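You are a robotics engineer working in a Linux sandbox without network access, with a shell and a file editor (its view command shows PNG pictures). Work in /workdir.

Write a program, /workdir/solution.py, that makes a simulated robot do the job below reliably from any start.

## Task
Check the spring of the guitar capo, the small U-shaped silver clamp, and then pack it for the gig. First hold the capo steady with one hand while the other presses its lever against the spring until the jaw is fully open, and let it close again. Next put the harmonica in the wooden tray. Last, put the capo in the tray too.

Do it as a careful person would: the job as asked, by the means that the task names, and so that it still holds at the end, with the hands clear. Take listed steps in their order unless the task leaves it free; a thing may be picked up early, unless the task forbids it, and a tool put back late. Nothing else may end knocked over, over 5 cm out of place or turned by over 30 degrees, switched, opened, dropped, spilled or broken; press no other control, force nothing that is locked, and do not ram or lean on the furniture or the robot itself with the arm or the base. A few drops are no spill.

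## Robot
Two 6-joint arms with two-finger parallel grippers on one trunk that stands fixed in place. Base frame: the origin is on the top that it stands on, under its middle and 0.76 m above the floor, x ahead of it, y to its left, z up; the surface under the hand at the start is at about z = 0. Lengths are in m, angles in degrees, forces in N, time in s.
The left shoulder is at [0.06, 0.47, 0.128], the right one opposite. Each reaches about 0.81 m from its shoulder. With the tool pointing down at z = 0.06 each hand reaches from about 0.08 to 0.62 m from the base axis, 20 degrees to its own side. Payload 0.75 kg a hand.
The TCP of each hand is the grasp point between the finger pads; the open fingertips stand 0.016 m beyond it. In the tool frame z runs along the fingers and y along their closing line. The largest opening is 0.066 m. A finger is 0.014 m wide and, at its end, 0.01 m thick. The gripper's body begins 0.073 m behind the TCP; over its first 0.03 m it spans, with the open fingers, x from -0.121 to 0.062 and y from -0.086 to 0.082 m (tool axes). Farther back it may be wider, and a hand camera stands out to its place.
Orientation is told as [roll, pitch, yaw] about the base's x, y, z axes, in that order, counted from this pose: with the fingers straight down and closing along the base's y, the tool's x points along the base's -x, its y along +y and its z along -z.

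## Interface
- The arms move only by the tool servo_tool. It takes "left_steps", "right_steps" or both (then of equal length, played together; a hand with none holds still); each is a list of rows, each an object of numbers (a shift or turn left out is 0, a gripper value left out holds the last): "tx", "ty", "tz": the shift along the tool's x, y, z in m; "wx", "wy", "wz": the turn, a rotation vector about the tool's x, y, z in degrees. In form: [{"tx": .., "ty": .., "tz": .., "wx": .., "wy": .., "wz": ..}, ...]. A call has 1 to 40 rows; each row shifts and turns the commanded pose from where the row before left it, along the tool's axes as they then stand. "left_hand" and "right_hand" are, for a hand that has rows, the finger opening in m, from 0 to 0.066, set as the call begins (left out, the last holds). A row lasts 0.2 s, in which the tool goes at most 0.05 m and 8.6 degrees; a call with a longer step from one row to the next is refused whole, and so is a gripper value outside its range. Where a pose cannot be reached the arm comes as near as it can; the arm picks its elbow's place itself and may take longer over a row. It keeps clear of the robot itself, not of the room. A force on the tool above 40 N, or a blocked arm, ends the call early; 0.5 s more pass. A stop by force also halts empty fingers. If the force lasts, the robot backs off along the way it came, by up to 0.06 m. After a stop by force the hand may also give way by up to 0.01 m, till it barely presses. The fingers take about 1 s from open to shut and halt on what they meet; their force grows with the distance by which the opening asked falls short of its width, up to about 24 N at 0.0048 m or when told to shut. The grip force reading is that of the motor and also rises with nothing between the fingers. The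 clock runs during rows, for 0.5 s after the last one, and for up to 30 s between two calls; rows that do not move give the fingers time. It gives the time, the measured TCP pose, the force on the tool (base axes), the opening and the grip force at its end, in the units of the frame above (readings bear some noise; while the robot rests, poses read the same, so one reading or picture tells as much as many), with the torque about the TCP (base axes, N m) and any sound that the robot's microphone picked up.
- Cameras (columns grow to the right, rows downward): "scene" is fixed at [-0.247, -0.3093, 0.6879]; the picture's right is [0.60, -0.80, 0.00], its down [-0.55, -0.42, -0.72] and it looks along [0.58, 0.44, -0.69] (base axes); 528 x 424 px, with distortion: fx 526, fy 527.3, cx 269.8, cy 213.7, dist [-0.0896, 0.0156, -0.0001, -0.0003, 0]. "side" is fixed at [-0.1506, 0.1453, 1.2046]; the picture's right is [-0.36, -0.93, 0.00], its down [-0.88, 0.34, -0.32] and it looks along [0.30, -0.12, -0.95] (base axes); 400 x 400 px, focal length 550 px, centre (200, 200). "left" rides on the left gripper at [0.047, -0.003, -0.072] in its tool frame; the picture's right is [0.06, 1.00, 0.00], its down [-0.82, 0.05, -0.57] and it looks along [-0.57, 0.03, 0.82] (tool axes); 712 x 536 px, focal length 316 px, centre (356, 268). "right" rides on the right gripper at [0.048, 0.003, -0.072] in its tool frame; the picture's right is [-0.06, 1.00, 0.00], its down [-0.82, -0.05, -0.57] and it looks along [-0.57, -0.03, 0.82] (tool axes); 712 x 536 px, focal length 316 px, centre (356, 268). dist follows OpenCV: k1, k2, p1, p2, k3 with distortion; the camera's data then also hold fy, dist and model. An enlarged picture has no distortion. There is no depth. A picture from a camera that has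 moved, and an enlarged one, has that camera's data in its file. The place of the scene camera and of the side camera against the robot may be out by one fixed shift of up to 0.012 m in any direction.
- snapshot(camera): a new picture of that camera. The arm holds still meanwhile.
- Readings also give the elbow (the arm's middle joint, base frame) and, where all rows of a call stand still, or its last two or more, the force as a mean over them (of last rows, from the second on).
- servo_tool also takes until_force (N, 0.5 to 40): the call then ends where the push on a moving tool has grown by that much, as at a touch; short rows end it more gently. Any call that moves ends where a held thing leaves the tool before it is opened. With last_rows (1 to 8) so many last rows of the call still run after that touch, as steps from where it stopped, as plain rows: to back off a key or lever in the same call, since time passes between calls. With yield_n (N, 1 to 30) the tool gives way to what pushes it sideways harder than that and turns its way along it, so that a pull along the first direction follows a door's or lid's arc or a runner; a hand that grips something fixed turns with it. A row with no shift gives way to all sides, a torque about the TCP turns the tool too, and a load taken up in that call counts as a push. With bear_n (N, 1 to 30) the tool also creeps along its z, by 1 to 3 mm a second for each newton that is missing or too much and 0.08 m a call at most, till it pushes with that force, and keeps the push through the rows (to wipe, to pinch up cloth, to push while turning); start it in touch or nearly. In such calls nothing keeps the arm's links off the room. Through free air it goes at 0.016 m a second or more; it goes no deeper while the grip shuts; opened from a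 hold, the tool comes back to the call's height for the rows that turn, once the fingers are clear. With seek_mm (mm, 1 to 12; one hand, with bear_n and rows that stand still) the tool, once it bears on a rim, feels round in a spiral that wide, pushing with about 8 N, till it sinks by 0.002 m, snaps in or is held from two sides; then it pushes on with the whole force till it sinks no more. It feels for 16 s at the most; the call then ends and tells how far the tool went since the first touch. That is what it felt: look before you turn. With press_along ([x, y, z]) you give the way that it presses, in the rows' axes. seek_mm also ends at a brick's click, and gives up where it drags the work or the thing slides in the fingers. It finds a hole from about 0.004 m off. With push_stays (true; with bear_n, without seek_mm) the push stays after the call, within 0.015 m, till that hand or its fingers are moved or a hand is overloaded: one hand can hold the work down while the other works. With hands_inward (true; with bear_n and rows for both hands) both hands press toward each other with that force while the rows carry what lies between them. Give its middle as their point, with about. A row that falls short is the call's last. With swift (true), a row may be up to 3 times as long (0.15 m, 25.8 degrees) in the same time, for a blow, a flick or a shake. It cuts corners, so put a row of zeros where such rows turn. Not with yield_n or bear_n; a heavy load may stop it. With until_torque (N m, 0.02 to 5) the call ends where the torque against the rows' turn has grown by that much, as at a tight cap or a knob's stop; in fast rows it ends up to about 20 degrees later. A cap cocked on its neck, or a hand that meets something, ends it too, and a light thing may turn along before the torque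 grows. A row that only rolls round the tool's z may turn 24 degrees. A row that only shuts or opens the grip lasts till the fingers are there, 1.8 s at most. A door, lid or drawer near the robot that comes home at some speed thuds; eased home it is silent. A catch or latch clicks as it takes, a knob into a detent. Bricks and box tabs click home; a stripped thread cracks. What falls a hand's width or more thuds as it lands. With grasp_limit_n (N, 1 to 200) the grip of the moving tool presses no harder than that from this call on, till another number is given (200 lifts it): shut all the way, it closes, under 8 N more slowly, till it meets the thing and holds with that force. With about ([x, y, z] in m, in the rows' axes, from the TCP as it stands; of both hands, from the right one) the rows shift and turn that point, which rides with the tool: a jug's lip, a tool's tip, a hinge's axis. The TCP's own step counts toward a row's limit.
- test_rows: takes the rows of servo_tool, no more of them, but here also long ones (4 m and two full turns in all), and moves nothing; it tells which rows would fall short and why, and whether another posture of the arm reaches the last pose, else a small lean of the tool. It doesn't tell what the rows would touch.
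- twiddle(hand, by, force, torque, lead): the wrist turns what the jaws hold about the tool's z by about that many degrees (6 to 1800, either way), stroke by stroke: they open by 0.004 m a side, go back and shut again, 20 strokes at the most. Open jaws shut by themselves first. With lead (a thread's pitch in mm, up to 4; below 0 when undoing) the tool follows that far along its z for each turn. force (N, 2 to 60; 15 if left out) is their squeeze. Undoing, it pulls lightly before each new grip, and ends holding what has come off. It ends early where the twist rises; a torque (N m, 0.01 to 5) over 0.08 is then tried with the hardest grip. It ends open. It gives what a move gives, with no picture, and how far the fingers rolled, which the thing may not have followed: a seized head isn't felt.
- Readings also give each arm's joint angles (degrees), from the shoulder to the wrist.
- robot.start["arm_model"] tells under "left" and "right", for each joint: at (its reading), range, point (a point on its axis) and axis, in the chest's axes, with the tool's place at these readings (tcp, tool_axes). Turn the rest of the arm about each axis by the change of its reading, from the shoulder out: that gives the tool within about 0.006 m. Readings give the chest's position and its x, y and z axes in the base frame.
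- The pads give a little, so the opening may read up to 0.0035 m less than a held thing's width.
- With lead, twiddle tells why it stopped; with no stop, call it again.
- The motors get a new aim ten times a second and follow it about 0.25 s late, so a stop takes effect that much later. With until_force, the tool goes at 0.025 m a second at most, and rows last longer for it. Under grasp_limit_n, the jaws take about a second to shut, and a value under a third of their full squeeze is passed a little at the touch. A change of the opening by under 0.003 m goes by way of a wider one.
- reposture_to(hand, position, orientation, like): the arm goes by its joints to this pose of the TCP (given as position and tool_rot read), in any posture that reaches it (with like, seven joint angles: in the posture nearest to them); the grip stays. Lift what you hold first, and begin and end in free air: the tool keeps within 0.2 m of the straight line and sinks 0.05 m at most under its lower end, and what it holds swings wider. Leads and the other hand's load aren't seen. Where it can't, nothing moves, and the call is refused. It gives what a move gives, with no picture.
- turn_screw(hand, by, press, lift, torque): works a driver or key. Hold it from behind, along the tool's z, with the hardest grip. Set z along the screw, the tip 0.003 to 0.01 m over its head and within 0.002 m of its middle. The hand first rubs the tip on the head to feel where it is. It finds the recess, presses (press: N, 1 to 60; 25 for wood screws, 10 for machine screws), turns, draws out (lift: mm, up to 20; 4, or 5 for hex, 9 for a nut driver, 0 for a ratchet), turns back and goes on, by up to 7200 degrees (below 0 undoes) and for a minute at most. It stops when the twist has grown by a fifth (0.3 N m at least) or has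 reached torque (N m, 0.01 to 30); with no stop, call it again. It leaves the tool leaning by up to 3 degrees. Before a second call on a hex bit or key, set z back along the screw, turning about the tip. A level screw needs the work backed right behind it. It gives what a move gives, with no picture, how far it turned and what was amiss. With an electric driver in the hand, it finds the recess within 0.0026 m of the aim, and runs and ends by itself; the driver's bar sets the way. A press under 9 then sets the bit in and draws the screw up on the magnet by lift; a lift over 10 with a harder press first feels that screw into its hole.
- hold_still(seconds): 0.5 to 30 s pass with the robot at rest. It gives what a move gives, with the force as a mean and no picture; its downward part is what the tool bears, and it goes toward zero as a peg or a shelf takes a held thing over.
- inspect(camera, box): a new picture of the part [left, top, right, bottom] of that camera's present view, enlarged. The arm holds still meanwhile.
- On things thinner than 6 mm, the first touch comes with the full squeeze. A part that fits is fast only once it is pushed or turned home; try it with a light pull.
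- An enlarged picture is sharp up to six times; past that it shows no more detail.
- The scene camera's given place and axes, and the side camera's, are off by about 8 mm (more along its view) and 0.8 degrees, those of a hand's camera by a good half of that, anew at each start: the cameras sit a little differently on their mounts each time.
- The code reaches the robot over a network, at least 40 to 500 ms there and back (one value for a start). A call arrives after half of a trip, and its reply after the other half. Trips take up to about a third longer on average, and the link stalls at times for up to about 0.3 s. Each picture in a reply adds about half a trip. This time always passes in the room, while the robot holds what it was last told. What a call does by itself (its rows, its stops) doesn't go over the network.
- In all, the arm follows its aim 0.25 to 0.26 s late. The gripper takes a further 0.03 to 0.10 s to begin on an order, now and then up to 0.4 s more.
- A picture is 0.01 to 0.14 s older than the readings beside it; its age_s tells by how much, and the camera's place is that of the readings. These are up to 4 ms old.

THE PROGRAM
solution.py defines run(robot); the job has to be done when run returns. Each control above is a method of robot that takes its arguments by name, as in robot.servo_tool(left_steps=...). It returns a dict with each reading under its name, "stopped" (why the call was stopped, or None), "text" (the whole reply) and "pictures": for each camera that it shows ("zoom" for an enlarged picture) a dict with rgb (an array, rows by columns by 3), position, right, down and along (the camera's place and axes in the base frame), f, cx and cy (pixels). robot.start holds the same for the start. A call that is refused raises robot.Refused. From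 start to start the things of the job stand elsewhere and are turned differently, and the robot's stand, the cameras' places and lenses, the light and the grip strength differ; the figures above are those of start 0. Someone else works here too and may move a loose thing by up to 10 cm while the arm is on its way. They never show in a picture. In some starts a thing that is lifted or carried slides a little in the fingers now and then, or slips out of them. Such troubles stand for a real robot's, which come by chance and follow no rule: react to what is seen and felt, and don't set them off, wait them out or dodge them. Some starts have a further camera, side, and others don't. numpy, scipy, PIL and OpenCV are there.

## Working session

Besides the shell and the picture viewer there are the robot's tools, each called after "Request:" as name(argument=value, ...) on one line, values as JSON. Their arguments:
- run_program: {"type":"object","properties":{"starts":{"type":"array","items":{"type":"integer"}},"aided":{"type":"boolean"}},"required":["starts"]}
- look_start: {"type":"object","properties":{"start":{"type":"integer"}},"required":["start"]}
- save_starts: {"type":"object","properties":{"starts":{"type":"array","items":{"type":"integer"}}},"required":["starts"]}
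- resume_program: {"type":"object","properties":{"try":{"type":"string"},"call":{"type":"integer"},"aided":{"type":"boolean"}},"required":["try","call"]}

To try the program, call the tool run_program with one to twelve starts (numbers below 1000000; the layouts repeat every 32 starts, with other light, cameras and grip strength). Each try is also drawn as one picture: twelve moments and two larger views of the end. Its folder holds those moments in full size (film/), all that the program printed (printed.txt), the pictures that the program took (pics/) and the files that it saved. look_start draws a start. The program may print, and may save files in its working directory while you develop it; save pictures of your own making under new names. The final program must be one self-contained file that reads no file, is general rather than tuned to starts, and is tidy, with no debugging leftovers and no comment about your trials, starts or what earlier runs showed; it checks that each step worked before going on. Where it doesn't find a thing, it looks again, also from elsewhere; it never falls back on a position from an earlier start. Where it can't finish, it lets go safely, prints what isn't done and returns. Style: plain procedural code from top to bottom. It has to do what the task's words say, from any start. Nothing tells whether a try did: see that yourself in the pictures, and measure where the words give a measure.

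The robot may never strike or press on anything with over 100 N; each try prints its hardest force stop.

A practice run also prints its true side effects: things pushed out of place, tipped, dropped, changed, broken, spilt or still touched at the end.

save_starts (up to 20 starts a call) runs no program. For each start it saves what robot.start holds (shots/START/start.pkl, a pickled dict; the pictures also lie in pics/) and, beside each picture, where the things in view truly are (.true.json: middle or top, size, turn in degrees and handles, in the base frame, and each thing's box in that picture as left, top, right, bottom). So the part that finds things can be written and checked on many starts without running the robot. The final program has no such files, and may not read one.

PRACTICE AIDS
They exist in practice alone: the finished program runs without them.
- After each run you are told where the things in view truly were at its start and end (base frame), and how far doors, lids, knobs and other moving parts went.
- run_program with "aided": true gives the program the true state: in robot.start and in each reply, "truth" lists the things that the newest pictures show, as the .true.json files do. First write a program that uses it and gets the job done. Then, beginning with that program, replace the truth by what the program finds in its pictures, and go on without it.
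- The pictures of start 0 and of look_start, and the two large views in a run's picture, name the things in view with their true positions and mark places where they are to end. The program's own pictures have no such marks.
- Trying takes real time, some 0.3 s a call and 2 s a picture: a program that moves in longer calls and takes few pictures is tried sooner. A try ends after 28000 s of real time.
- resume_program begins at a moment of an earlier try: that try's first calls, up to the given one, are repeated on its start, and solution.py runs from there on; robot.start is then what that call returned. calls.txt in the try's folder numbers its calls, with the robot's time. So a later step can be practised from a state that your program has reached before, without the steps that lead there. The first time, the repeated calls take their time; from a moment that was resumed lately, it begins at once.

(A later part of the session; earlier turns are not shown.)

Request:
run_program(starts=[43,45,47,49,50,55], aided=true)

```text
start 43: the program ran to its end; ended at 349 s after 191 calls; force stops 11, the hardest at 56 N; side effects: none; picture: runs/041_start43/film.png
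truly, at the start (base frame, m): guitar capo middle [0.284, -0.117, 0.006], turned 111.0 degrees; capo jaw middle [0.298, -0.112, 0.006], turned to -0.0 degrees (shut 0.0, open 25.0); harmonica middle [0.235, 0.306, 0.011], turned 108.0 degrees; wooden tray top [0.17, 0.03, 0.006], turned 0.0 degrees; drive gain knob middle [0.166, -0.148, 0.043], turned to 135.0 degrees (shut 0.0, open 270.0); drive tone knob middle [0.166, -0.182, 0.043], turned to 135.0 degrees (shut 0.0, open 270.0); power strip switch middle [0.502, 0.365, 0.04], turned to 12.0 degrees (shut -12.0, open 12.0); aa battery middle [0.3, 0.0, 0.007], turned 0.0 degrees; patch lead plug middle [0.199, -0.181, 0.018], turned -90.0 degrees; patch lead middle [0.258, -0.225, 0.011]; wooden tray middle [0.17, 0.03, 0.023], turned 0.0 degrees; drive pedal footswitch middle [0.094, -0.165, 0.046], slid to -0.0 (shut 0.0, open 0.002); drive pedal middle [0.13, -0.165, 0.018], turned -90.0 degrees; echo time knob middle [0.166, -0.268, 0.043], turned to 135.0 degrees (shut 0.0, open 270.0); patch lead plug middle [0.199, -0.269, 0.018], turned -90.0 degrees; echo mix knob middle [0.166, -0.302, 0.043], turned to 135.0 degrees (shut 0.0, open 270.0)
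truly, at the end (base frame, m): guitar capo middle [0.284, -0.117, 0.006], turned 111.0 degrees; capo jaw middle [0.298, -0.112, 0.006], turned to -0.0 degrees (shut 0.0, open 25.0); harmonica middle [0.181, 0.056, 0.017], turned 175.0 degrees; wooden tray top [0.168, 0.02, 0.006], turned -1.0 degrees; patch lead middle [0.258, -0.225, 0.011]; patch lead plug middle [0.199, -0.269, 0.018], turned -90.0 degrees; patch lead plug middle [0.199, -0.181, 0.018], turned -90.0 degrees; power strip switch middle [0.502, 0.365, 0.04], turned to 12.0 degrees (shut -12.0, open 12.0); echo time knob middle [0.166, -0.268, 0.043], turned to 135.0 degrees (shut 0.0, open 270.0); echo mix knob middle [0.166, -0.302, 0.043], turned to 135.0 degrees (shut 0.0, open 270.0); drive tone knob middle [0.166, -0.182, 0.043], turned to 135.0 degrees (shut 0.0, open 270.0); drive gain knob middle [0.166, -0.148, 0.043], turned to 135.0 degrees (shut 0.0, open 270.0); pick tin middle [0.27, 0.52, 0.012], turned 0.0 degrees; guitar pick middle [0.285, 0.521, 0.005], turned -180.0 degrees; guitar pick middle [0.255, 0.519, 0.005], turned 0.0 degrees; echo pedal middle [0.13, -0.285, 0.018], turned -90.0 degrees
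truly, parts that move: capo jaw turns from 0 (shut) to 25 (open) degrees: -0 at the start, -0 to -0 on the way, -0 at the end; drive gain knob turns from 0 (shut) to 270 (open) degrees: 135 at the start, 135 to 135 on the way, 135 at the end; drive tone knob turns from 0 (shut) to 270 (open) degrees: 135 at the start, 135 to 135 on the way, 135 at the end; power strip switch turns from -12 (shut) to 12 (open) degrees: 12 at the start, 12 to 12 on the way, 12 at the end; drive pedal footswitch slides from 0 (shut) to 2 (open) mm: -0 at the start, -0 to -0 on the way, -0 at the end; echo time knob turns from 0 (shut) to 270 (open) degrees: 135 at the start, 135 to 135 on the way, 135 at the end; echo mix knob turns from 0 (shut) to 270 (open) degrees: 135 at the start, 135 to 135 on the way, 135 at the end; echo pedal footswitch slides from 0 (shut) to 2 (open) mm: -0 at the start, -0 to -0 on the way, -0 at the end
All done.

start 45: the program ran to its end; ended at 377 s after 224 calls; force stops 0; side effects: none; picture: runs/041_start45/film.png
truly, at the start (base frame, m): guitar capo middle [0.385, -0.005, 0.006], turned -126.0 degrees; capo jaw middle [0.374, 0.003, 0.006], turned to -0.0 degrees (shut 0.0, open 25.0); harmonica middle [0.24, 0.355, 0.011], turned 117.0 degrees; wooden tray top [0.17, 0.08, 0.006], turned 0.0 degrees; aa battery middle [0.3, 0.05, 0.007], turned 0.0 degrees; drive gain knob middle [0.166, -0.098, 0.043], turned to 135.0 degrees (shut 0.0, open 270.0); patch lead plug middle [0.199, -0.131, 0.018], turned -90.0 degrees; patch lead middle [0.258, -0.175, 0.011]; drive tone knob middle [0.166, -0.132, 0.043], turned to 135.0 degrees (shut 0.0, open 270.0); power strip switch middle [0.502, 0.415, 0.04], turned to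 12.0 degrees (shut -12.0, open 12.0); wooden tray middle [0.17, 0.08, 0.023], turned 0.0 degrees; drive pedal middle [0.13, -0.115, 0.018], turned -90.0 degrees; patch lead plug middle [0.199, -0.219, 0.018], turned -90.0 degrees; echo time knob middle [0.166, -0.218, 0.043], turned to 135.0 degrees (shut 0.0, open 270.0); guitar pick middle [0.285, 0.571, 0.005], turned -180.0 degrees; pick tin middle [0.27, 0.57, 0.012], turned 0.0 degrees
truly, at the end (base frame, m): guitar capo middle [0.385, -0.005, 0.006], turned -126.0 degrees; capo jaw middle [0.374, 0.003, 0.006], turned to -0.0 degrees (shut 0.0, open 25.0); harmonica middle [0.186, 0.001, 0.017], turned 175.0 degrees; wooden tray top [0.173, 0.045, 0.006], turned -5.0 degrees; patch lead middle [0.258, -0.175, 0.011]; patch lead plug middle [0.199, -0.219, 0.018], turned -90.0 degrees; echo mix knob middle [0.166, -0.252, 0.043], turned to 135.0 degrees (shut 0.0, open 270.0); echo time knob middle [0.166, -0.218, 0.043], turned to 135.0 degrees (shut 0.0, open 270.0); patch lead plug middle [0.199, -0.131, 0.018], turned -90.0 degrees; power strip switch middle [0.502, 0.415, 0.04], turned to 12.0 degrees (shut -12.0, open 12.0); drive tone knob middle [0.166, -0.132, 0.043], turned to 135.0 degrees (shut 0.0, open 270.0); drive gain knob middle [0.166, -0.098, 0.043], turned to 135.0 degrees (shut 0.0, open 270.0); echo pedal middle [0.13, -0.235, 0.018], turned -90.0 degrees; pick tin middle [0.27, 0.57, 0.012], turned 0.0 degrees; echo pedal footswitch middle [0.094, -0.235, 0.046], slid to -0.0 (shut 0.0, open 0.002); guitar pick middle [0.285, 0.571, 0.005], turned -180.0 degrees
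truly, parts that move: capo jaw turns from 0 (shut) to 25 (open) degrees: -0 at the start, -0 to -0 on the way, -0 at the end; drive gain knob turns from 0 (shut) to 270 (open) degrees: 135 at the start, 135 to 135 on the way, 135 at the end; drive tone knob turns from 0 (shut) to 270 (open) degrees: 135 at the start, 135 to 135 on the way, 135 at the end; power strip switch turns from -12 (shut) to 12 (open) degrees: 12 at the start, 12 to 12 on the way, 12 at the end; echo time knob turns from 0 (shut) to 270 (open) degrees: 135 at the start, 135 to 135 on the way, 135 at the end; echo mix knob turns from 0 (shut) to 270 (open) degrees: 135 at the start, 135 to 135 on the way, 135 at the end; drive pedal footswitch slides from 0 (shut) to 2 (open) mm: -0 at the start, -0 to -0 on the way, -0 at the end; echo pedal footswitch slides from 0 (shut) to 2 (open) mm: -0 at the start, -0 to -0 on the way, -0 at the end
All done.

start 47: the program ran to its end; ended at 302 s after 171 calls; force stops 0; side effects: none; picture: runs/041_start47/film.png
truly, at the start (base frame, m): guitar capo middle [0.328, -0.237, 0.006], turned 34.0 degrees; capo jaw middle [0.335, -0.249, 0.006], turned to -0.0 degrees (shut 0.0, open 25.0); harmonica middle [0.177, 0.209, 0.011], turned -48.0 degrees; wooden tray top [0.17, 0.03, 0.006], turned 0.0 degrees; aa battery middle [0.3, 0.0, 0.007], turned 0.0 degrees; patch lead middle [0.258, -0.225, 0.011]; wooden tray middle [0.17, 0.03, 0.023], turned 0.0 degrees; patch lead plug middle [0.199, -0.269, 0.018], turned -90.0 degrees; echo time knob middle [0.166, -0.268, 0.043], turned to 135.0 degrees (shut 0.0, open 270.0); echo mix knob middle [0.166, -0.302, 0.043], turned to 135.0 degrees (shut 0.0, open 270.0);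 patch lead plug middle [0.199, -0.181, 0.018], turned -90.0 degrees; drive tone knob middle [0.166, -0.182, 0.043], turned to 135.0 degrees (shut 0.0, open 270.0); drive gain knob middle [0.166, -0.148, 0.043], turned to 135.0 degrees (shut 0.0, open 270.0); echo pedal middle [0.13, -0.285, 0.018], turned -90.0 degrees; echo pedal footswitch middle [0.094, -0.285, 0.046], slid to -0.0 (shut 0.0, open 0.002); drive pedal middle [0.13, -0.165, 0.018], turned -90.0 degrees
truly, at the end (base frame, m): guitar capo middle [0.328, -0.237, 0.006], turned 34.0 degrees; capo jaw middle [0.335, -0.249, 0.006], turned to -0.0 degrees (shut 0.0, open 25.0); harmonica middle [0.145, 0.004, 0.017], turned 1.0 degrees; wooden tray top [0.169, 0.05, 0.006], turned 1.0 degrees; patch lead middle [0.258, -0.225, 0.011]; patch lead plug middle [0.199, -0.269, 0.018], turned -90.0 degrees; power strip switch middle [0.502, 0.365, 0.04], turned to 12.0 degrees (shut -12.0, open 12.0); patch lead plug middle [0.199, -0.181, 0.018], turned -90.0 degrees; echo time knob middle [0.166, -0.268, 0.043], turned to 135.0 degrees (shut 0.0, open 270.0); drive tone knob middle [0.166, -0.182, 0.043], turned to 135.0 degrees (shut 0.0, open 270.0); echo mix knob middle [0.166, -0.302, 0.043], turned to 135.0 degrees (shut 0.0, open 270.0); pick tin middle [0.27, 0.52, 0.012], turned 0.0 degrees; guitar pick middle [0.285, 0.521, 0.005], turned -180.0 degrees; drive gain knob middle [0.166, -0.148, 0.043], turned to 135.0 degrees (shut 0.0, open 270.0); guitar pick middle [0.255, 0.519, 0.005], turned 0.0 degrees; echo pedal middle [0.13, -0.285, 0.018], turned -90.0 degrees
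truly, parts that move: capo jaw turns from 0 (shut) to 25 (open) degrees: -0 at the start, -0 to -0 on the way, -0 at the end; echo time knob turns from 0 (shut) to 270 (open) degrees: 135 at the start, 135 to 135 on the way, 135 at the end; echo mix knob turns from 0 (shut) to 270 (open) degrees: 135 at the start, 135 to 135 on the way, 135 at the end; drive tone knob turns from 0 (shut) to 270 (open) degrees: 135 at the start, 135 to 135 on the way, 135 at the end; drive gain knob turns from 0 (shut) to 270 (open) degrees: 135 at the start, 135 to 135 on the way, 135 at the end; echo pedal footswitch slides from 0 (shut) to 2 (open) mm: -0 at the start, -0 to -0 on the way, -0 at the end; drive pedal footswitch slides from 0 (shut) to 2 (open) mm: -0 at the start, -0 to -0 on the way, -0 at the end; power strip switch turns from -12 (shut) to 12 (open) degrees: 12 at the start, 12 to 12 on the way, 12 at the end
All done.

start 49: the program ran to its end; ended at 178 s after 90 calls; force stops 0; side effects: none; picture: runs/041_start49/film.png
truly, at the start (base frame, m): guitar capo middle [0.399, 0.004, 0.006], turned -113.0 degrees; capo jaw middle [0.386, 0.01, 0.006], turned to -0.0 degrees (shut 0.0, open 25.0); harmonica middle [0.256, 0.232, 0.011], turned 151.0 degrees; wooden tray top [0.17, 0.03, 0.006], turned 0.0 degrees; aa battery middle [0.3, 0.0, 0.007], turned 0.0 degrees; drive gain knob middle [0.166, -0.148, 0.043], turned to 135.0 degrees (shut 0.0, open 270.0); patch lead plug middle [0.199, -0.181, 0.018], turned -90.0 degrees; patch lead middle [0.258, -0.225, 0.011]; drive tone knob middle [0.166, -0.182, 0.043], turned to 135.0 degrees (shut 0.0, open 270.0); wooden tray middle [0.17, 0.03, 0.023], turned 0.0 degrees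; drive pedal middle [0.13, -0.165, 0.018], turned -90.0 degrees; patch lead plug middle [0.199, -0.269, 0.018], turned -90.0 degrees; echo time knob middle [0.166, -0.268, 0.043], turned to 135.0 degrees (shut 0.0, open 270.0); drive pedal footswitch middle [0.094, -0.165, 0.046], slid to -0.0 (shut 0.0, open 0.002); echo mix knob middle [0.166, -0.302, 0.043], turned to 135.0 degrees (shut 0.0, open 270.0); echo pedal middle [0.13, -0.285, 0.018], turned -90.0 degrees
truly, at the end (base frame, m): guitar capo middle [0.399, 0.004, 0.006], turned -113.0 degrees; capo jaw middle [0.386, 0.01, 0.006], turned to -0.0 degrees (shut 0.0, open 25.0); harmonica middle [0.14, 0.033, 0.017], turned 41.0 degrees; wooden tray top [0.17, 0.03, 0.006], turned 0.0 degrees; patch lead middle [0.258, -0.225, 0.011]; patch lead plug middle [0.199, -0.269, 0.018], turned -90.0 degrees; patch lead plug middle [0.199, -0.181, 0.018], turned -90.0 degrees; echo time knob middle [0.166, -0.268, 0.043], turned to 135.0 degrees (shut 0.0, open 270.0); echo mix knob middle [0.166, -0.302, 0.043], turned to 135.0 degrees (shut 0.0, open 270.0); drive tone knob middle [0.166, -0.182, 0.043], turned to 135.0 degrees (shut 0.0, open 270.0); drive gain knob middle [0.166, -0.148, 0.043], turned to 135.0 degrees (shut 0.0, open 270.0); pick tin middle [0.27, 0.52, 0.012], turned 0.0 degrees; guitar pick middle [0.285, 0.521, 0.005], turned -180.0 degrees; guitar pick middle [0.255, 0.519, 0.005], turned 0.0 degrees; echo pedal middle [0.13, -0.285, 0.018], turned -90.0 degrees; drive pedal middle [0.13, -0.165, 0.018], turned -90.0 degrees
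truly, parts that move: capo jaw turns from 0 (shut) to 25 (open) degrees: -0 at the start, -0 to -0 on the way, -0 at the end; drive gain knob turns from 0 (shut) to 270 (open) degrees: 135 at the start, 135 to 135 on the way, 135 at the end; drive tone knob turns from 0 (shut) to 270 (open) degrees: 135 at the start, 135 to 135 on the way, 135 at the end; echo time knob turns from 0 (shut) to 270 (open) degrees: 135 at the start, 135 to 135 on the way, 135 at the end; drive pedal footswitch slides from 0 (shut) to 2 (open) mm: -0 at the start, -0 to -0 on the way, -0 at the end; echo mix knob turns from 0 (shut) to 270 (open) degrees: 135 at the start, 135 to 135 on the way, 135 at the end; echo pedal footswitch slides from 0 (shut) to 2 (open) mm: -0 at the start, -0 to -0 on the way, -0 at the end; power strip switch turns from -12 (shut) to 12 (open) degrees: 12 at the start, 12 to 12 on the way, 12 at the end
All done.

start 50: the program ran to its end; ended at 179 s after 96 calls; force stops 0; side effects: none; picture: runs/041_start50/film.png
truly, at the start (base frame, m): guitar capo middle [0.374, -0.214, 0.006], turned -61.0 degrees; capo jaw middle [0.361, -0.22, 0.006], turned to -0.0 degrees (shut 0.0, open 25.0); harmonica middle [0.248, 0.129, 0.011], turned -8.0 degrees; wooden tray top [0.17, 0.03, 0.006], turned 0.0 degrees; aa battery middle [0.3, 0.0, 0.007], turned 0.0 degrees; wooden tray middle [0.17, 0.03, 0.023], turned 0.0 degrees; drive tone knob middle [0.166, -0.182, 0.043], turned to 135.0 degrees (shut 0.0, open 270.0); patch lead middle [0.258, -0.225, 0.011]; drive gain knob middle [0.166, -0.148, 0.043], turned to 135.0 degrees (shut 0.0, open 270.0); patch lead plug middle [0.199, -0.181, 0.018], turned -90.0 degrees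; echo time knob middle [0.166, -0.268, 0.043], turned to 135.0 degrees (shut 0.0, open 270.0); patch lead plug middle [0.199, -0.269, 0.018], turned -90.0 degrees; echo mix knob middle [0.166, -0.302, 0.043], turned to 135.0 degrees (shut 0.0, open 270.0); drive pedal middle [0.13, -0.165, 0.018], turned -90.0 degrees; drive pedal footswitch middle [0.094, -0.165, 0.046], slid to -0.0 (shut 0.0, open 0.002); echo pedal middle [0.13, -0.285, 0.018], turned -90.0 degrees
truly, at the end (base frame, m): guitar capo middle [0.374, -0.214, 0.006], turned -61.0 degrees; capo jaw middle [0.361, -0.22, 0.006], turned to -0.0 degrees (shut 0.0, open 25.0); harmonica middle [0.147, 0.045, 0.02], turned 41.0 degrees; wooden tray top [0.173, 0.041, 0.006], turned 1.0 degrees; patch lead middle [0.258, -0.225, 0.011]; patch lead plug middle [0.199, -0.269, 0.018], turned -90.0 degrees; power strip switch middle [0.502, 0.365, 0.04], turned to 12.0 degrees (shut -12.0, open 12.0); patch lead plug middle [0.199, -0.181, 0.018], turned -90.0 degrees; echo time knob middle [0.166, -0.268, 0.043], turned to 135.0 degrees (shut 0.0, open 270.0); echo mix knob middle [0.166, -0.302, 0.043], turned to 135.0 degrees (shut 0.0, open 270.0); drive tone knob middle [0.166, -0.182, 0.043], turned to 135.0 degrees (shut 0.0, open 270.0); pick tin middle [0.27, 0.52, 0.012], turned 0.0 degrees; drive gain knob middle [0.166, -0.148, 0.043], turned to 135.0 degrees (shut 0.0, open 270.0); echo pedal middle [0.13, -0.285, 0.018], turned -90.0 degrees; drive pedal middle [0.13, -0.165, 0.018], turned -90.0 degrees; aa battery middle [0.3, 0.0, 0.007], turned 0.0 degrees
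truly, parts that move: capo jaw turns from 0 (shut) to 25 (open) degrees: -0 at the start, -0 to -0 on the way, -0 at the end; drive tone knob turns from 0 (shut) to 270 (open) degrees: 135 at the start, 135 to 135 on the way, 135 at the end; drive gain knob turns from 0 (shut) to 270 (open) degrees: 135 at the start, 135 to 135 on the way, 135 at the end; echo time knob turns from 0 (shut) to 270 (open) degrees: 135 at the start, 135 to 135 on the way, 135 at the end; echo mix knob turns from 0 (shut) to 270 (open) degrees: 135 at the start, 135 to 135 on the way, 135 at the end; drive pedal footswitch slides from 0 (shut) to 2 (open) mm: -0 at the start, -0 to -0 on the way, -0 at the end; echo pedal footswitch slides from 0 (shut) to 2 (open) mm: -0 at the start, -0 to -0 on the way, -0 at the end; power strip switch turns from -12 (shut) to 12 (open) degrees: 12 at the start, 12 to 12 on the way, 12 at the end
All done.

start 55: the program ran to its end; ended at 375 s after 213 calls; force stops 0; side effects: none; picture: runs/041_start55/film.png
truly, at the start (base frame, m): guitar capo middle [0.491, -0.06, 0.006], turned 160.0 degrees; capo jaw middle [0.496, -0.047, 0.006], turned to -0.0 degrees (shut 0.0, open 25.0); harmonica middle [0.307, 0.154, 0.011], turned -19.0 degrees; wooden tray top [0.22, 0.03, 0.006], turned 0.0 degrees; patch lead middle [0.308, -0.225, 0.011]; patch lead plug middle [0.249, -0.181, 0.018], turned -90.0 degrees; drive tone knob middle [0.216, -0.182, 0.043], turned to 135.0 degrees (shut 0.0, open 270.0); drive gain knob middle [0.216, -0.148, 0.043], turned to 135.0 degrees (shut 0.0, open 270.0); patch lead plug middle [0.249, -0.269, 0.018], turned -90.0 degrees; echo time knob middle [0.216, -0.268, 0.043],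 turned to 135.0 degrees (shut 0.0, open 270.0); aa battery middle [0.35, 0.0, 0.007], turned 0.0 degrees; echo mix knob middle [0.216, -0.302, 0.043], turned to 135.0 degrees (shut 0.0, open 270.0); drive pedal middle [0.18, -0.165, 0.018], turned -90.0 degrees; wooden tray middle [0.22, 0.03, 0.023], turned 0.0 degrees; drive pedal footswitch middle [0.144, -0.165, 0.046], slid to -0.0 (shut 0.0, open 0.002); echo pedal middle [0.18, -0.285, 0.018], turned -90.0 degrees
truly, at the end (base frame, m): guitar capo middle [0.491, -0.06, 0.006], turned 160.0 degrees; capo jaw middle [0.496, -0.047, 0.006], turned to -0.0 degrees (shut 0.0, open 25.0); harmonica middle [0.229, 0.027, 0.017], turned 1.0 degrees; wooden tray top [0.219, 0.069, 0.006], turned 1.0 degrees; patch lead middle [0.308, -0.225, 0.011]; patch lead plug middle [0.249, -0.269, 0.018], turned -90.0 degrees; echo time knob middle [0.216, -0.268, 0.043], turned to 135.0 degrees (shut 0.0, open 270.0); patch lead plug middle [0.249, -0.181, 0.018], turned -90.0 degrees; echo mix knob middle [0.216, -0.302, 0.043], turned to 135.0 degrees (shut 0.0, open 270.0); drive tone knob middle [0.216, -0.182, 0.043], turned to 135.0 degrees (shut 0.0, open 270.0); drive gain knob middle [0.216, -0.148, 0.043], turned to 135.0 degrees (shut 0.0, open 270.0); echo pedal middle [0.18, -0.285, 0.018], turned -90.0 degrees; drive pedal middle [0.18, -0.165, 0.018], turned -90.0 degrees; echo pedal footswitch middle [0.144, -0.285, 0.046], slid to -0.0 (shut 0.0, open 0.002); drive pedal footswitch middle [0.144, -0.165, 0.046], slid to -0.0 (shut 0.0, open 0.002); power strip switch middle [0.552, 0.365, 0.04], turned to 12.0 degrees (shut -12.0, open 12.0)
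truly, parts that move: capo jaw turns from 0 (shut) to 25 (open) degrees: -0 at the start, -0 to -0 on the way, -0 at the end; drive tone knob turns from 0 (shut) to 270 (open) degrees: 135 at the start, 135 to 135 on the way, 135 at the end; drive gain knob turns from 0 (shut) to 270 (open) degrees: 135 at the start, 135 to 135 on the way, 135 at the end; echo time knob turns from 0 (shut) to 270 (open) degrees: 135 at the start, 135 to 135 on the way, 135 at the end; echo mix knob turns from 0 (shut) to 270 (open) degrees: 135 at the start, 135 to 135 on the way, 135 at the end; drive pedal footswitch slides from 0 (shut) to 2 (open) mm: -0 at the start, -0 to -0 on the way, -0 at the end; echo pedal footswitch slides from 0 (shut) to 2 (open) mm: -0 at the start, -0 to -0 on the way, -0 at the end; power strip switch turns from -12 (shut) to 12 (open) degrees: 12 at the start, 12 to 12 on the way, 12 at the end
All done.
```

```bash
cd /workdir; ls; wc -l dev/*.py; cat mk.sh
```

```text
E.pkl
corners.pkl
dev
dev_033
dev_035
dev_036
dev_037
dev_038
dev_039
e1.py
e2.py
e3.py
e4.py
ed.py
lib.py
mk.sh
mont.py
pe.py
pics
pr.py
rep.py
runs
shots
slips.py
solution.py
start0
summ.py
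t1.py
t10.py
t11.py
t12.py
t13.py
t14.py
t15.py
t16.py
t2.py
t20.py
t21.py
t22.py
t23.py
t24.py
t25.py
t26.py
t27.py
t28.py
t3.py
t30.py
t31.py
t32.py
t33.py
t34.py
t35.py
t4.py
t40.py
t41.py
t42.py
t43.py
t44.py
t45.py
t5.py
t50.py
t51.py
t52.py
t53.py
t54.py
t55.py
t56.py
t57.py
t58.py
t59.py
t6.py
t60.py
t61.py
t62.py
t63.py
t7.py
t8.py
t9.py
tl.py
trays.pkl
tru.py
v.py
v2.py
   42 dev/base.py
   86 dev/dbg.py
   23 dev/drop.py
  169 dev/find.py
  279 dev/job.py
   45 dev/kin.py
  101 dev/models.py
  247 dev/motion.py
   15 dev/p1.py
   10 dev/p10.py
   22 dev/p11.py
   20 dev/p12.py
   38 dev/p13.py
   33 dev/p14.py
   35 dev/p2.py
   16 dev/p3.py
   29 dev/p4.py
   61 dev/p5.py
   30 dev/p6.py
   47 dev/p7.py
   35 dev/p8.py
    9 dev/p9.py
  175 dev/pick.py
   95 dev/vision.py
  100 dev/x.py
 1762 total
cd /workdir; cat dev/motion.py dev/vision.py dev/models.py dev/find.py dev/pick.py dev/job.py "$@" > solution.py
```

```bash
cd /workdir; cat dev/motion.py dev/vision.py
```

```text
import cv2
import numpy as np
from scipy.ndimage import gaussian_filter1d, minimum_filter1d
from scipy.spatial.transform import Rotation

# ---------------------------------------------------------------- frames

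TOOL_DOWN = np.diag([-1.0, 1.0, -1.0])


def frame(place=(0, 0, 0), turn=(0, 0, 0)):
    """A 4 x 4 pose from a place and [roll, pitch, yaw] in degrees."""
    pose = np.eye(4)
    pose[:3, :3] = Rotation.from_euler("xyz", turn, degrees=True).as_matrix()
    pose[:3, 3] = place
    return pose


def tool_frame(place, turn):
    """A tool pose; with no turn the fingers point straight down."""
    pose = frame(place, turn)
    pose[:3, :3] = pose[:3, :3] @ TOOL_DOWN
    return pose


def twist(vector):
    """The pose change for a shift (m) and a rotation vector (rad)."""
    pose = np.eye(4)
    pose[:3, :3] = cv2.Rodrigues(np.array(vector[3:6], float))[0]
    pose[:3, 3] = vector[:3]
    return pose


def untwist(pose):
    return np.r_[pose[:3, 3], Rotation.from_matrix(pose[:3, :3]).as_rotvec()]


def apply(pose, points):
    return np.asarray(points, float) @ pose[:3, :3].T + pose[:3, 3]


def shifted(pose, shift):
    return frame(shift) @ pose


def turned(pose, point, rotation):
    """A pose turned about a point by a rotation vector (rad)."""
    return frame(point) @ twist(np.r_[0, 0, 0, rotation]) @ frame(-point) @ pose


def heading(pose):
    return np.degrees(np.arctan2(pose[1, 0], pose[0, 0]))


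def nearest_turn(pose, old):
    """Of a pose and the same turned half round, the one that is closer to an older one."""
    return pose if pose[:3, 0] @ old[:3, 0] > 0 else pose @ frame(turn=[0, 0, 180])


def mirror(pose):
    """The capo on its other face has a mirrored pose; this is that pose's mirroring of y, or no change."""
    return np.diag([1, np.sign(np.linalg.det(pose)), 1, 1])


def upright(pose):
    """A pose without its mirroring, as a hand can take it: the fingers are alike on both sides."""
    return pose @ mirror(pose)


inv = np.linalg.inv

# ---------------------------------------------------------------- arms

JOINTS = [0, 1, 3, 4, 5, 6]
WRIST = np.array([0.0, 0.0, -0.2])  # where the wrist's axes meet, in tool axes
# How far (degrees) a joint's command must lead it to overcome friction, either way.
LEAD_UP = np.array([0.12, 0.65, 0.30, 0.08, 0.08, 0.08])
LEAD_DOWN = np.array([-0.14, -1.35, -0.30, -0.08, -0.18, -0.08])
LEAD_STILL = (LEAD_UP + LEAD_DOWN) / 2  # with this lead a resting arm does not creep

state = {}


def set_up(robot):
    state.clear()
    state.update(robot=robot, readings=robot.start, misses=[])
    chest = np.array(robot.start["chest position"])
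    for hand in ("left", "right"):
        model = robot.start["arm_model"][hand]
        axes = np.array(model["axis"])[JOINTS]
        home = frame(chest + model["tcp"])
        home[:3, :3] = Rotation.from_matrix(np.transpose(model["tool_axes"])).as_matrix()
        state[hand] = dict(
            at=np.array(model["at"])[JOINTS],
            points=np.array(model["point"])[JOINTS] + chest, home=home,
            axes=axes / np.linalg.norm(axes, axis=1, keepdims=True), thing=None)
        state[hand]["command"] = joints(hand)


def reading(hand, name):
    return state["readings"][hand + "_" + name]


def tool(hand):
    return tool_frame(reading(hand, "position"), reading(hand, "tool_rot"))


def forward(hand, angles):
    """The tool pose and the Jacobian at these joint angles."""
    arm, pose, axes, points = state[hand], np.eye(4), [], []
    for axis, point, turn in zip(arm["axes"], arm["points"], np.radians(angles - arm["at"])):
        axes.append(pose[:3, :3] @ axis)
        points.append(apply(pose, point))
        link = twist(np.r_[0, 0, 0, axis * turn])
        link[:3, 3] = point - link[:3, :3] @ point
        pose = pose @ link
    pose = pose @ arm["home"]
    return pose, np.c_[np.cross(axes, pose[:3, 3] - np.array(points)), axes].T


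def inverse(hand, goal, angles):
    """The joint angles near the given ones that bring the tool nearest to the goal."""
    angles = np.array(angles, float)
    for _ in range(40):
        pose, jacobian = forward(hand, angles)
        error = np.r_[goal[:3, 3] - pose[:3, 3], untwist(goal @ inv(pose))[3:]]
        if np.abs(error).max() < 3e-5:
            break
        step = np.degrees(np.linalg.solve(jacobian.T @ jacobian + 1e-5 * np.eye(6), jacobian.T @ error))
        angles += step * min(1.0, 15 / np.abs(step).max())
    return angles


def joints(hand):
    return inverse(hand, tool(hand), np.array(reading(hand, "joint angles"))[JOINTS])


def posture(hand, goal):
    """The joint angles for a goal, with the wrist's roll taken within its own range."""
    seeds = [np.r_[joints(hand)[:5], roll] for roll in range(-165, 180, 30)]
    seed = max(seeds, key=lambda angles: np.sum(forward(hand, angles)[0][:3, :3] * goal[:3, :3]))
    angles = inverse(hand, goal, seed)
    angles[5] = (angles[5] + 180) % 360 - 180
    return angles


def send(paths, opening=None):
    """Play joint commands, for one hand or both, as tool rows; False if the robot stopped on the way."""
    steps = {}
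    for hand, commands in paths.items():
        poses = [forward(hand, angles)[0] for angles in [state[hand]["command"]] + commands]
        steps[hand] = np.array([untwist(inv(a) @ b) for a, b in zip(poses, poses[1:])]) * np.repeat([1, 180 / np.pi], 3)
    lengths = [np.linalg.norm(rows.reshape(-1, 2, 3), axis=2) / [0.045, 8] for rows in steps.values()]
    parts = np.max(lengths, axis=(0, 2)).astype(int) + 1
    for first in range(0, parts.sum(), 40):
        order = {}
        for hand, rows in steps.items():
            rows = np.repeat(rows / parts[:, None], parts, axis=0)[first:first + 40].tolist()
            order[hand + "_steps"] = [dict(zip(("tx", "ty", "tz", "wx", "wy", "wz"), row)) for row in rows]
            if opening is not None:
                order[hand + "_hand"] = float(opening)
        state["readings"] = state["robot"].servo_tool(**order)
        if state["readings"]["stopped"]:
            break
    for hand, commands in paths.items():
        state[hand]["command"] = joints(hand) if state["readings"]["stopped"] else commands[-1]
    return not state["readings"]["stopped"]


def move(hand, goal, stride=0.025, opening=None):
    """Move the TCP in a straight line, each joint's command leading it by its friction."""
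    arm, begin = state[hand], tool(hand)
    first, last = joints(hand), posture(hand, goal)
    span = max(np.linalg.norm(goal[:3, 3] - begin[:3, 3]) / stride, np.abs(last - first).max() / 6,
               np.degrees(np.linalg.norm(untwist(inv(begin) @ goal)[3:])) / 6)
    count = int(1.3 * span) + 2
    angles, lead, commands = first, arm["command"] - first, []
    low, high = np.minimum(lead, LEAD_DOWN), np.maximum(lead, LEAD_UP)
    for part in np.arange(1, count + 1) / count:
        part = part - 0.3 * np.sin(2 * np.pi * part) / (2 * np.pi)
        pose = forward(hand, first + part * (last - first))[0]
        pose[:3, 3] = begin[:3, 3] + part * (goal[:3, 3] - begin[:3, 3])
        ahead = inverse(hand, pose, angles)
        lead = np.clip(lead + 15 * (ahead - angles), low, high)
        angles = ahead
        commands.append(angles + lead)
    arrived = send({hand: commands + commands[-1:] * 2}, opening)
    if arrived:
        now = joints(hand)
        lead = np.where(np.abs(now - first) > 0.5, lead, arm["command"] - now)
        arm["command"] = now + np.clip(lead, LEAD_DOWN, LEAD_UP)
    return arrived


def settle(hand, goal, within, stride=0.025, opening=None, tries=5):
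    """Move to a goal, and correct until the readings show the tool there; False if something is in the way."""
    for _ in range(tries):
        if not move(hand, goal, stride, opening):
            return False
        error = tool(hand)[:3, 3] - goal[:3, 3]
        if reading(hand, "ft_force")[2] > np.interp(error[2], [0.002, 0.003, 0.006], [100, 15, 7]):
            move(hand, shifted(tool(hand), [0, 0, error[2]]))
            return False
        if np.linalg.norm(error) < within:
            break
    return True


def steady(hand):
    send({hand: [joints(hand) + LEAD_STILL] * 3})


def set_fingers(hand, opening):
    send({hand: [state[hand]["command"]] * 7}, opening)
    return reading(hand, "opening")


def shut(hand):
    """Shut the fingers, once more from a little apart if they stay slack; gives their opening."""
    for _ in range(3):
        width = set_fingers(hand, 0)
        if reading(hand, "finger_force") > 10:
            return width
        set_fingers(hand, width + 0.008)
    return set_fingers(hand, 0)


def touch_down(hand):
    """Creep straight down until what the hand holds bears lightly on something."""
    before, rows = joints(hand), {hand + "_steps": [dict(tz=0.0)] * 18}
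    state["readings"] = state["robot"].servo_tool(**rows, bear_n=3, press_along=(-tool(hand)[2, :3]).tolist())
    now = joints(hand)
    state[hand]["command"] = now + np.clip(15 * (now - before), LEAD_DOWN, LEAD_UP)


def within_reach(hand, goal):
    """The goal, leaned outward about the fingertips and rolled back as far as the arm's limits demand."""
    shoulder, tip = state[hand]["points"][1], apply(goal, TIP)
    axis = np.cross(tip - shoulder, [0, 0, 1])
    for lean in np.radians(np.arange(0, 50)):
        pose = turned(goal, tip, lean * axis / np.linalg.norm(axis))
        if np.linalg.norm(apply(pose, WRIST) - shoulder) < 0.588:
            break
    angles, roll = posture(hand, pose), joints(hand)[5]
    if abs(angles[5]) > 175 and abs(roll) > 165:
        angles[5] = roll * 2
    return forward(hand, np.r_[angles[:5], np.clip(angles[5], -171, 171)])[0]

# ---------------------------------------------------------------- pictures

GREY = np.array([1.0, -0.7, -0.3])  # on log RGB: low on metal, rubber and plastic, high on the table


def view_of(picture, correction=np.eye(4)):
    """A picture as log colours, with its camera's pose and a mask of the pixels to trust."""
    camera = frame(picture["position"])
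    camera[:3, :3] = Rotation.from_matrix(np.c_[picture["right"], picture["down"], picture["along"]]).as_matrix()
    colours = np.log(cv2.GaussianBlur(picture["rgb"].astype(np.float32), (0, 0), 0.7) + 6)
    return dict(camera=camera @ correction, f=picture["f"], centre=np.array([picture["cx"], picture["cy"]]) - 0.5,
                colours=colours, clear=np.ones(colours.shape[:2], np.float32))


def project(view, points):
    local = apply(inv(view["camera"]), points)
    return view["centre"] + view["f"] * local[..., :2] / np.maximum(local[..., 2:], 0.004)


def sample(image, pixels):
    flat = np.clip(pixels, -1e4, 1e4).reshape(len(pixels), -1, 2).astype(np.float32)
    values = cv2.remap(image, flat, None, cv2.INTER_LINEAR)
    return values.reshape(pixels.shape[:-1] + image.shape[2:])


def split(begin, end, outward, weight, length):
    """Cut an edge into pieces: rows of middle, half extent, outward direction and weights."""
    count = max(1, int(round(np.linalg.norm(end - begin) / length)))
    return [np.r_[begin + (end - begin) * (i + 0.5) / count, (end - begin) / count / 2, outward, weight]
            for i in range(count)]


def evidence(view, pose, pieces, tint, blur, reach):
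    """How much each piece of edge looks like one, at offsets (pixels) across its predicted place."""
    middle = project(view, apply(pose, pieces[:, :3]))
    half = project(view, apply(pose, pieces[:, :3] + pieces[:, 3:6])) - middle
    across = half[:, ::-1] * [1, -1] / (np.linalg.norm(half, axis=1, keepdims=True) + 1e-9)
    outward = project(view, apply(pose, pieces[:, :3] + 0.001 * pieces[:, 6:9])) - middle
    across *= np.where(np.sum(across * outward, axis=1, keepdims=True) < 0, -1, 1)
    offsets = np.arange(-reach, reach + 0.25, 0.5)
    pixels = (middle[:, None, None] + offsets[:, None, None] * across[:, None, None]
              + np.linspace(-0.85, 0.85, 7)[:, None] * half[:, None, None])
    profile = sample(view["colours"], pixels).mean(axis=2)
    clear = minimum_filter1d(sample(view["clear"], pixels).min(axis=2), int(4 * blur) + 3, axis=1) > 0.99
    step = gaussian_filter1d(profile, 2 * blur, axis=1, order=1, mode="nearest") * 2 * np.hypot(blur, 1) * 2.5
    light = step.mean(axis=2) / 0.25
    if tint is None:
        strength = (pieces[:, 9:10] + pieces[:, 10:11]) * np.minimum(np.log1p((step @ GREY / 0.06) ** 2 + light ** 2), 2)
    else:
        strength = pieces[:, 9:10] * np.log1p(np.maximum(step @ tint / 0.06, 0) ** 2) + pieces[:, 10:11] * np.log1p(light ** 2)
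    return strength, clear, middle, across


def fit(view, edges, pose, spread, tint, blurs, bend=0.0):
    """Fit a model's edges to a picture, from coarse to fine.

    edges(eye, bend) lists the pieces seen from a point. spread is how far the model may be from the
    given pose (shift, rotation, own joint), and blurs the scales (m) to work at. Gives the pose, the
    joint's angle, the share of visible edges that match, and the share of edges that are visible."""
    random = np.random.default_rng(0)
    spread, change = np.array(spread, float), np.zeros(7)
    for stage, blur in enumerate(blurs):
        here, angle = pose @ twist(change), bend + change[6]
        eye = apply(inv(here), view["camera"][:3, 3])
        pieces = edges(eye, angle)
        blur = max(0.6, blur * view["f"] / np.linalg.norm(eye - pieces[:, :3].mean(axis=0)))
        reach = int(6 * blur + 4)
        strength, clear, middle, across = evidence(view, here, pieces, tint, blur, reach)
        if not clear[:, 2 * reach].any():
            return here, angle, 0.0, 0.0
        table = np.where(clear, strength, 0.6 * strength[:, 2 * reach][clear[:, 2 * reach]].mean())
        table[~clear[:, 2 * reach]] = 0
        table[:, [0, -1]] = 0
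        points = [apply(pose @ twist(change + 1e-4 * np.eye(7)[k]), pieces[:, :3]) for k in range(6)]
        points.append(apply(here, pieces[:, :3] + 1e-4 * pieces[:, 11:14] if pieces.shape[1] > 11 else pieces[:, :3]))
        slope = np.sum((project(view, np.array(points)) - middle) * across, axis=2) / 1e-4
        seen = slope[:, clear[:, 2 * reach]]
        scatter = inv(seen @ seen.T / seen.shape[1] / (1.2 * blur) ** 2 + np.diag(spread ** -2))
        mean = np.zeros(7)
        for _ in range(7):
            trials = mean + random.standard_normal((1000, 7)) @ np.linalg.cholesky(scatter).T
            index = np.clip(np.rint(2 * (trials @ slope + reach)).astype(int), 0, 4 * reach)
            scores = table[np.arange(len(table)), index].sum(axis=1) - (((change + trials) / spread) ** 2).sum(axis=1)
            best = trials[np.argsort(-scores)[:60]]
            scatter = 0.75 * (best - mean).T @ (best - mean) / len(best) + 0.25 * scatter
            mean = best.mean(axis=0)
        change += mean
    here, angle = pose @ twist(change), bend + change[6]
    pieces = edges(apply(inv(here), view["camera"][:3, 3]), angle)
    strength, clear, _, _ = evidence(view, here, pieces, tint, blur, reach)
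    weight, clear = pieces[:, 9:11].sum(axis=1), clear[:, 2 * reach]
    near = strength[:, 2 * reach - 2:2 * reach + 3].max(axis=1)
    match = np.minimum(near, weight) @ clear / max(weight @ clear, 1e-9)
    return here, angle, match, weight @ clear / weight.sum()
```

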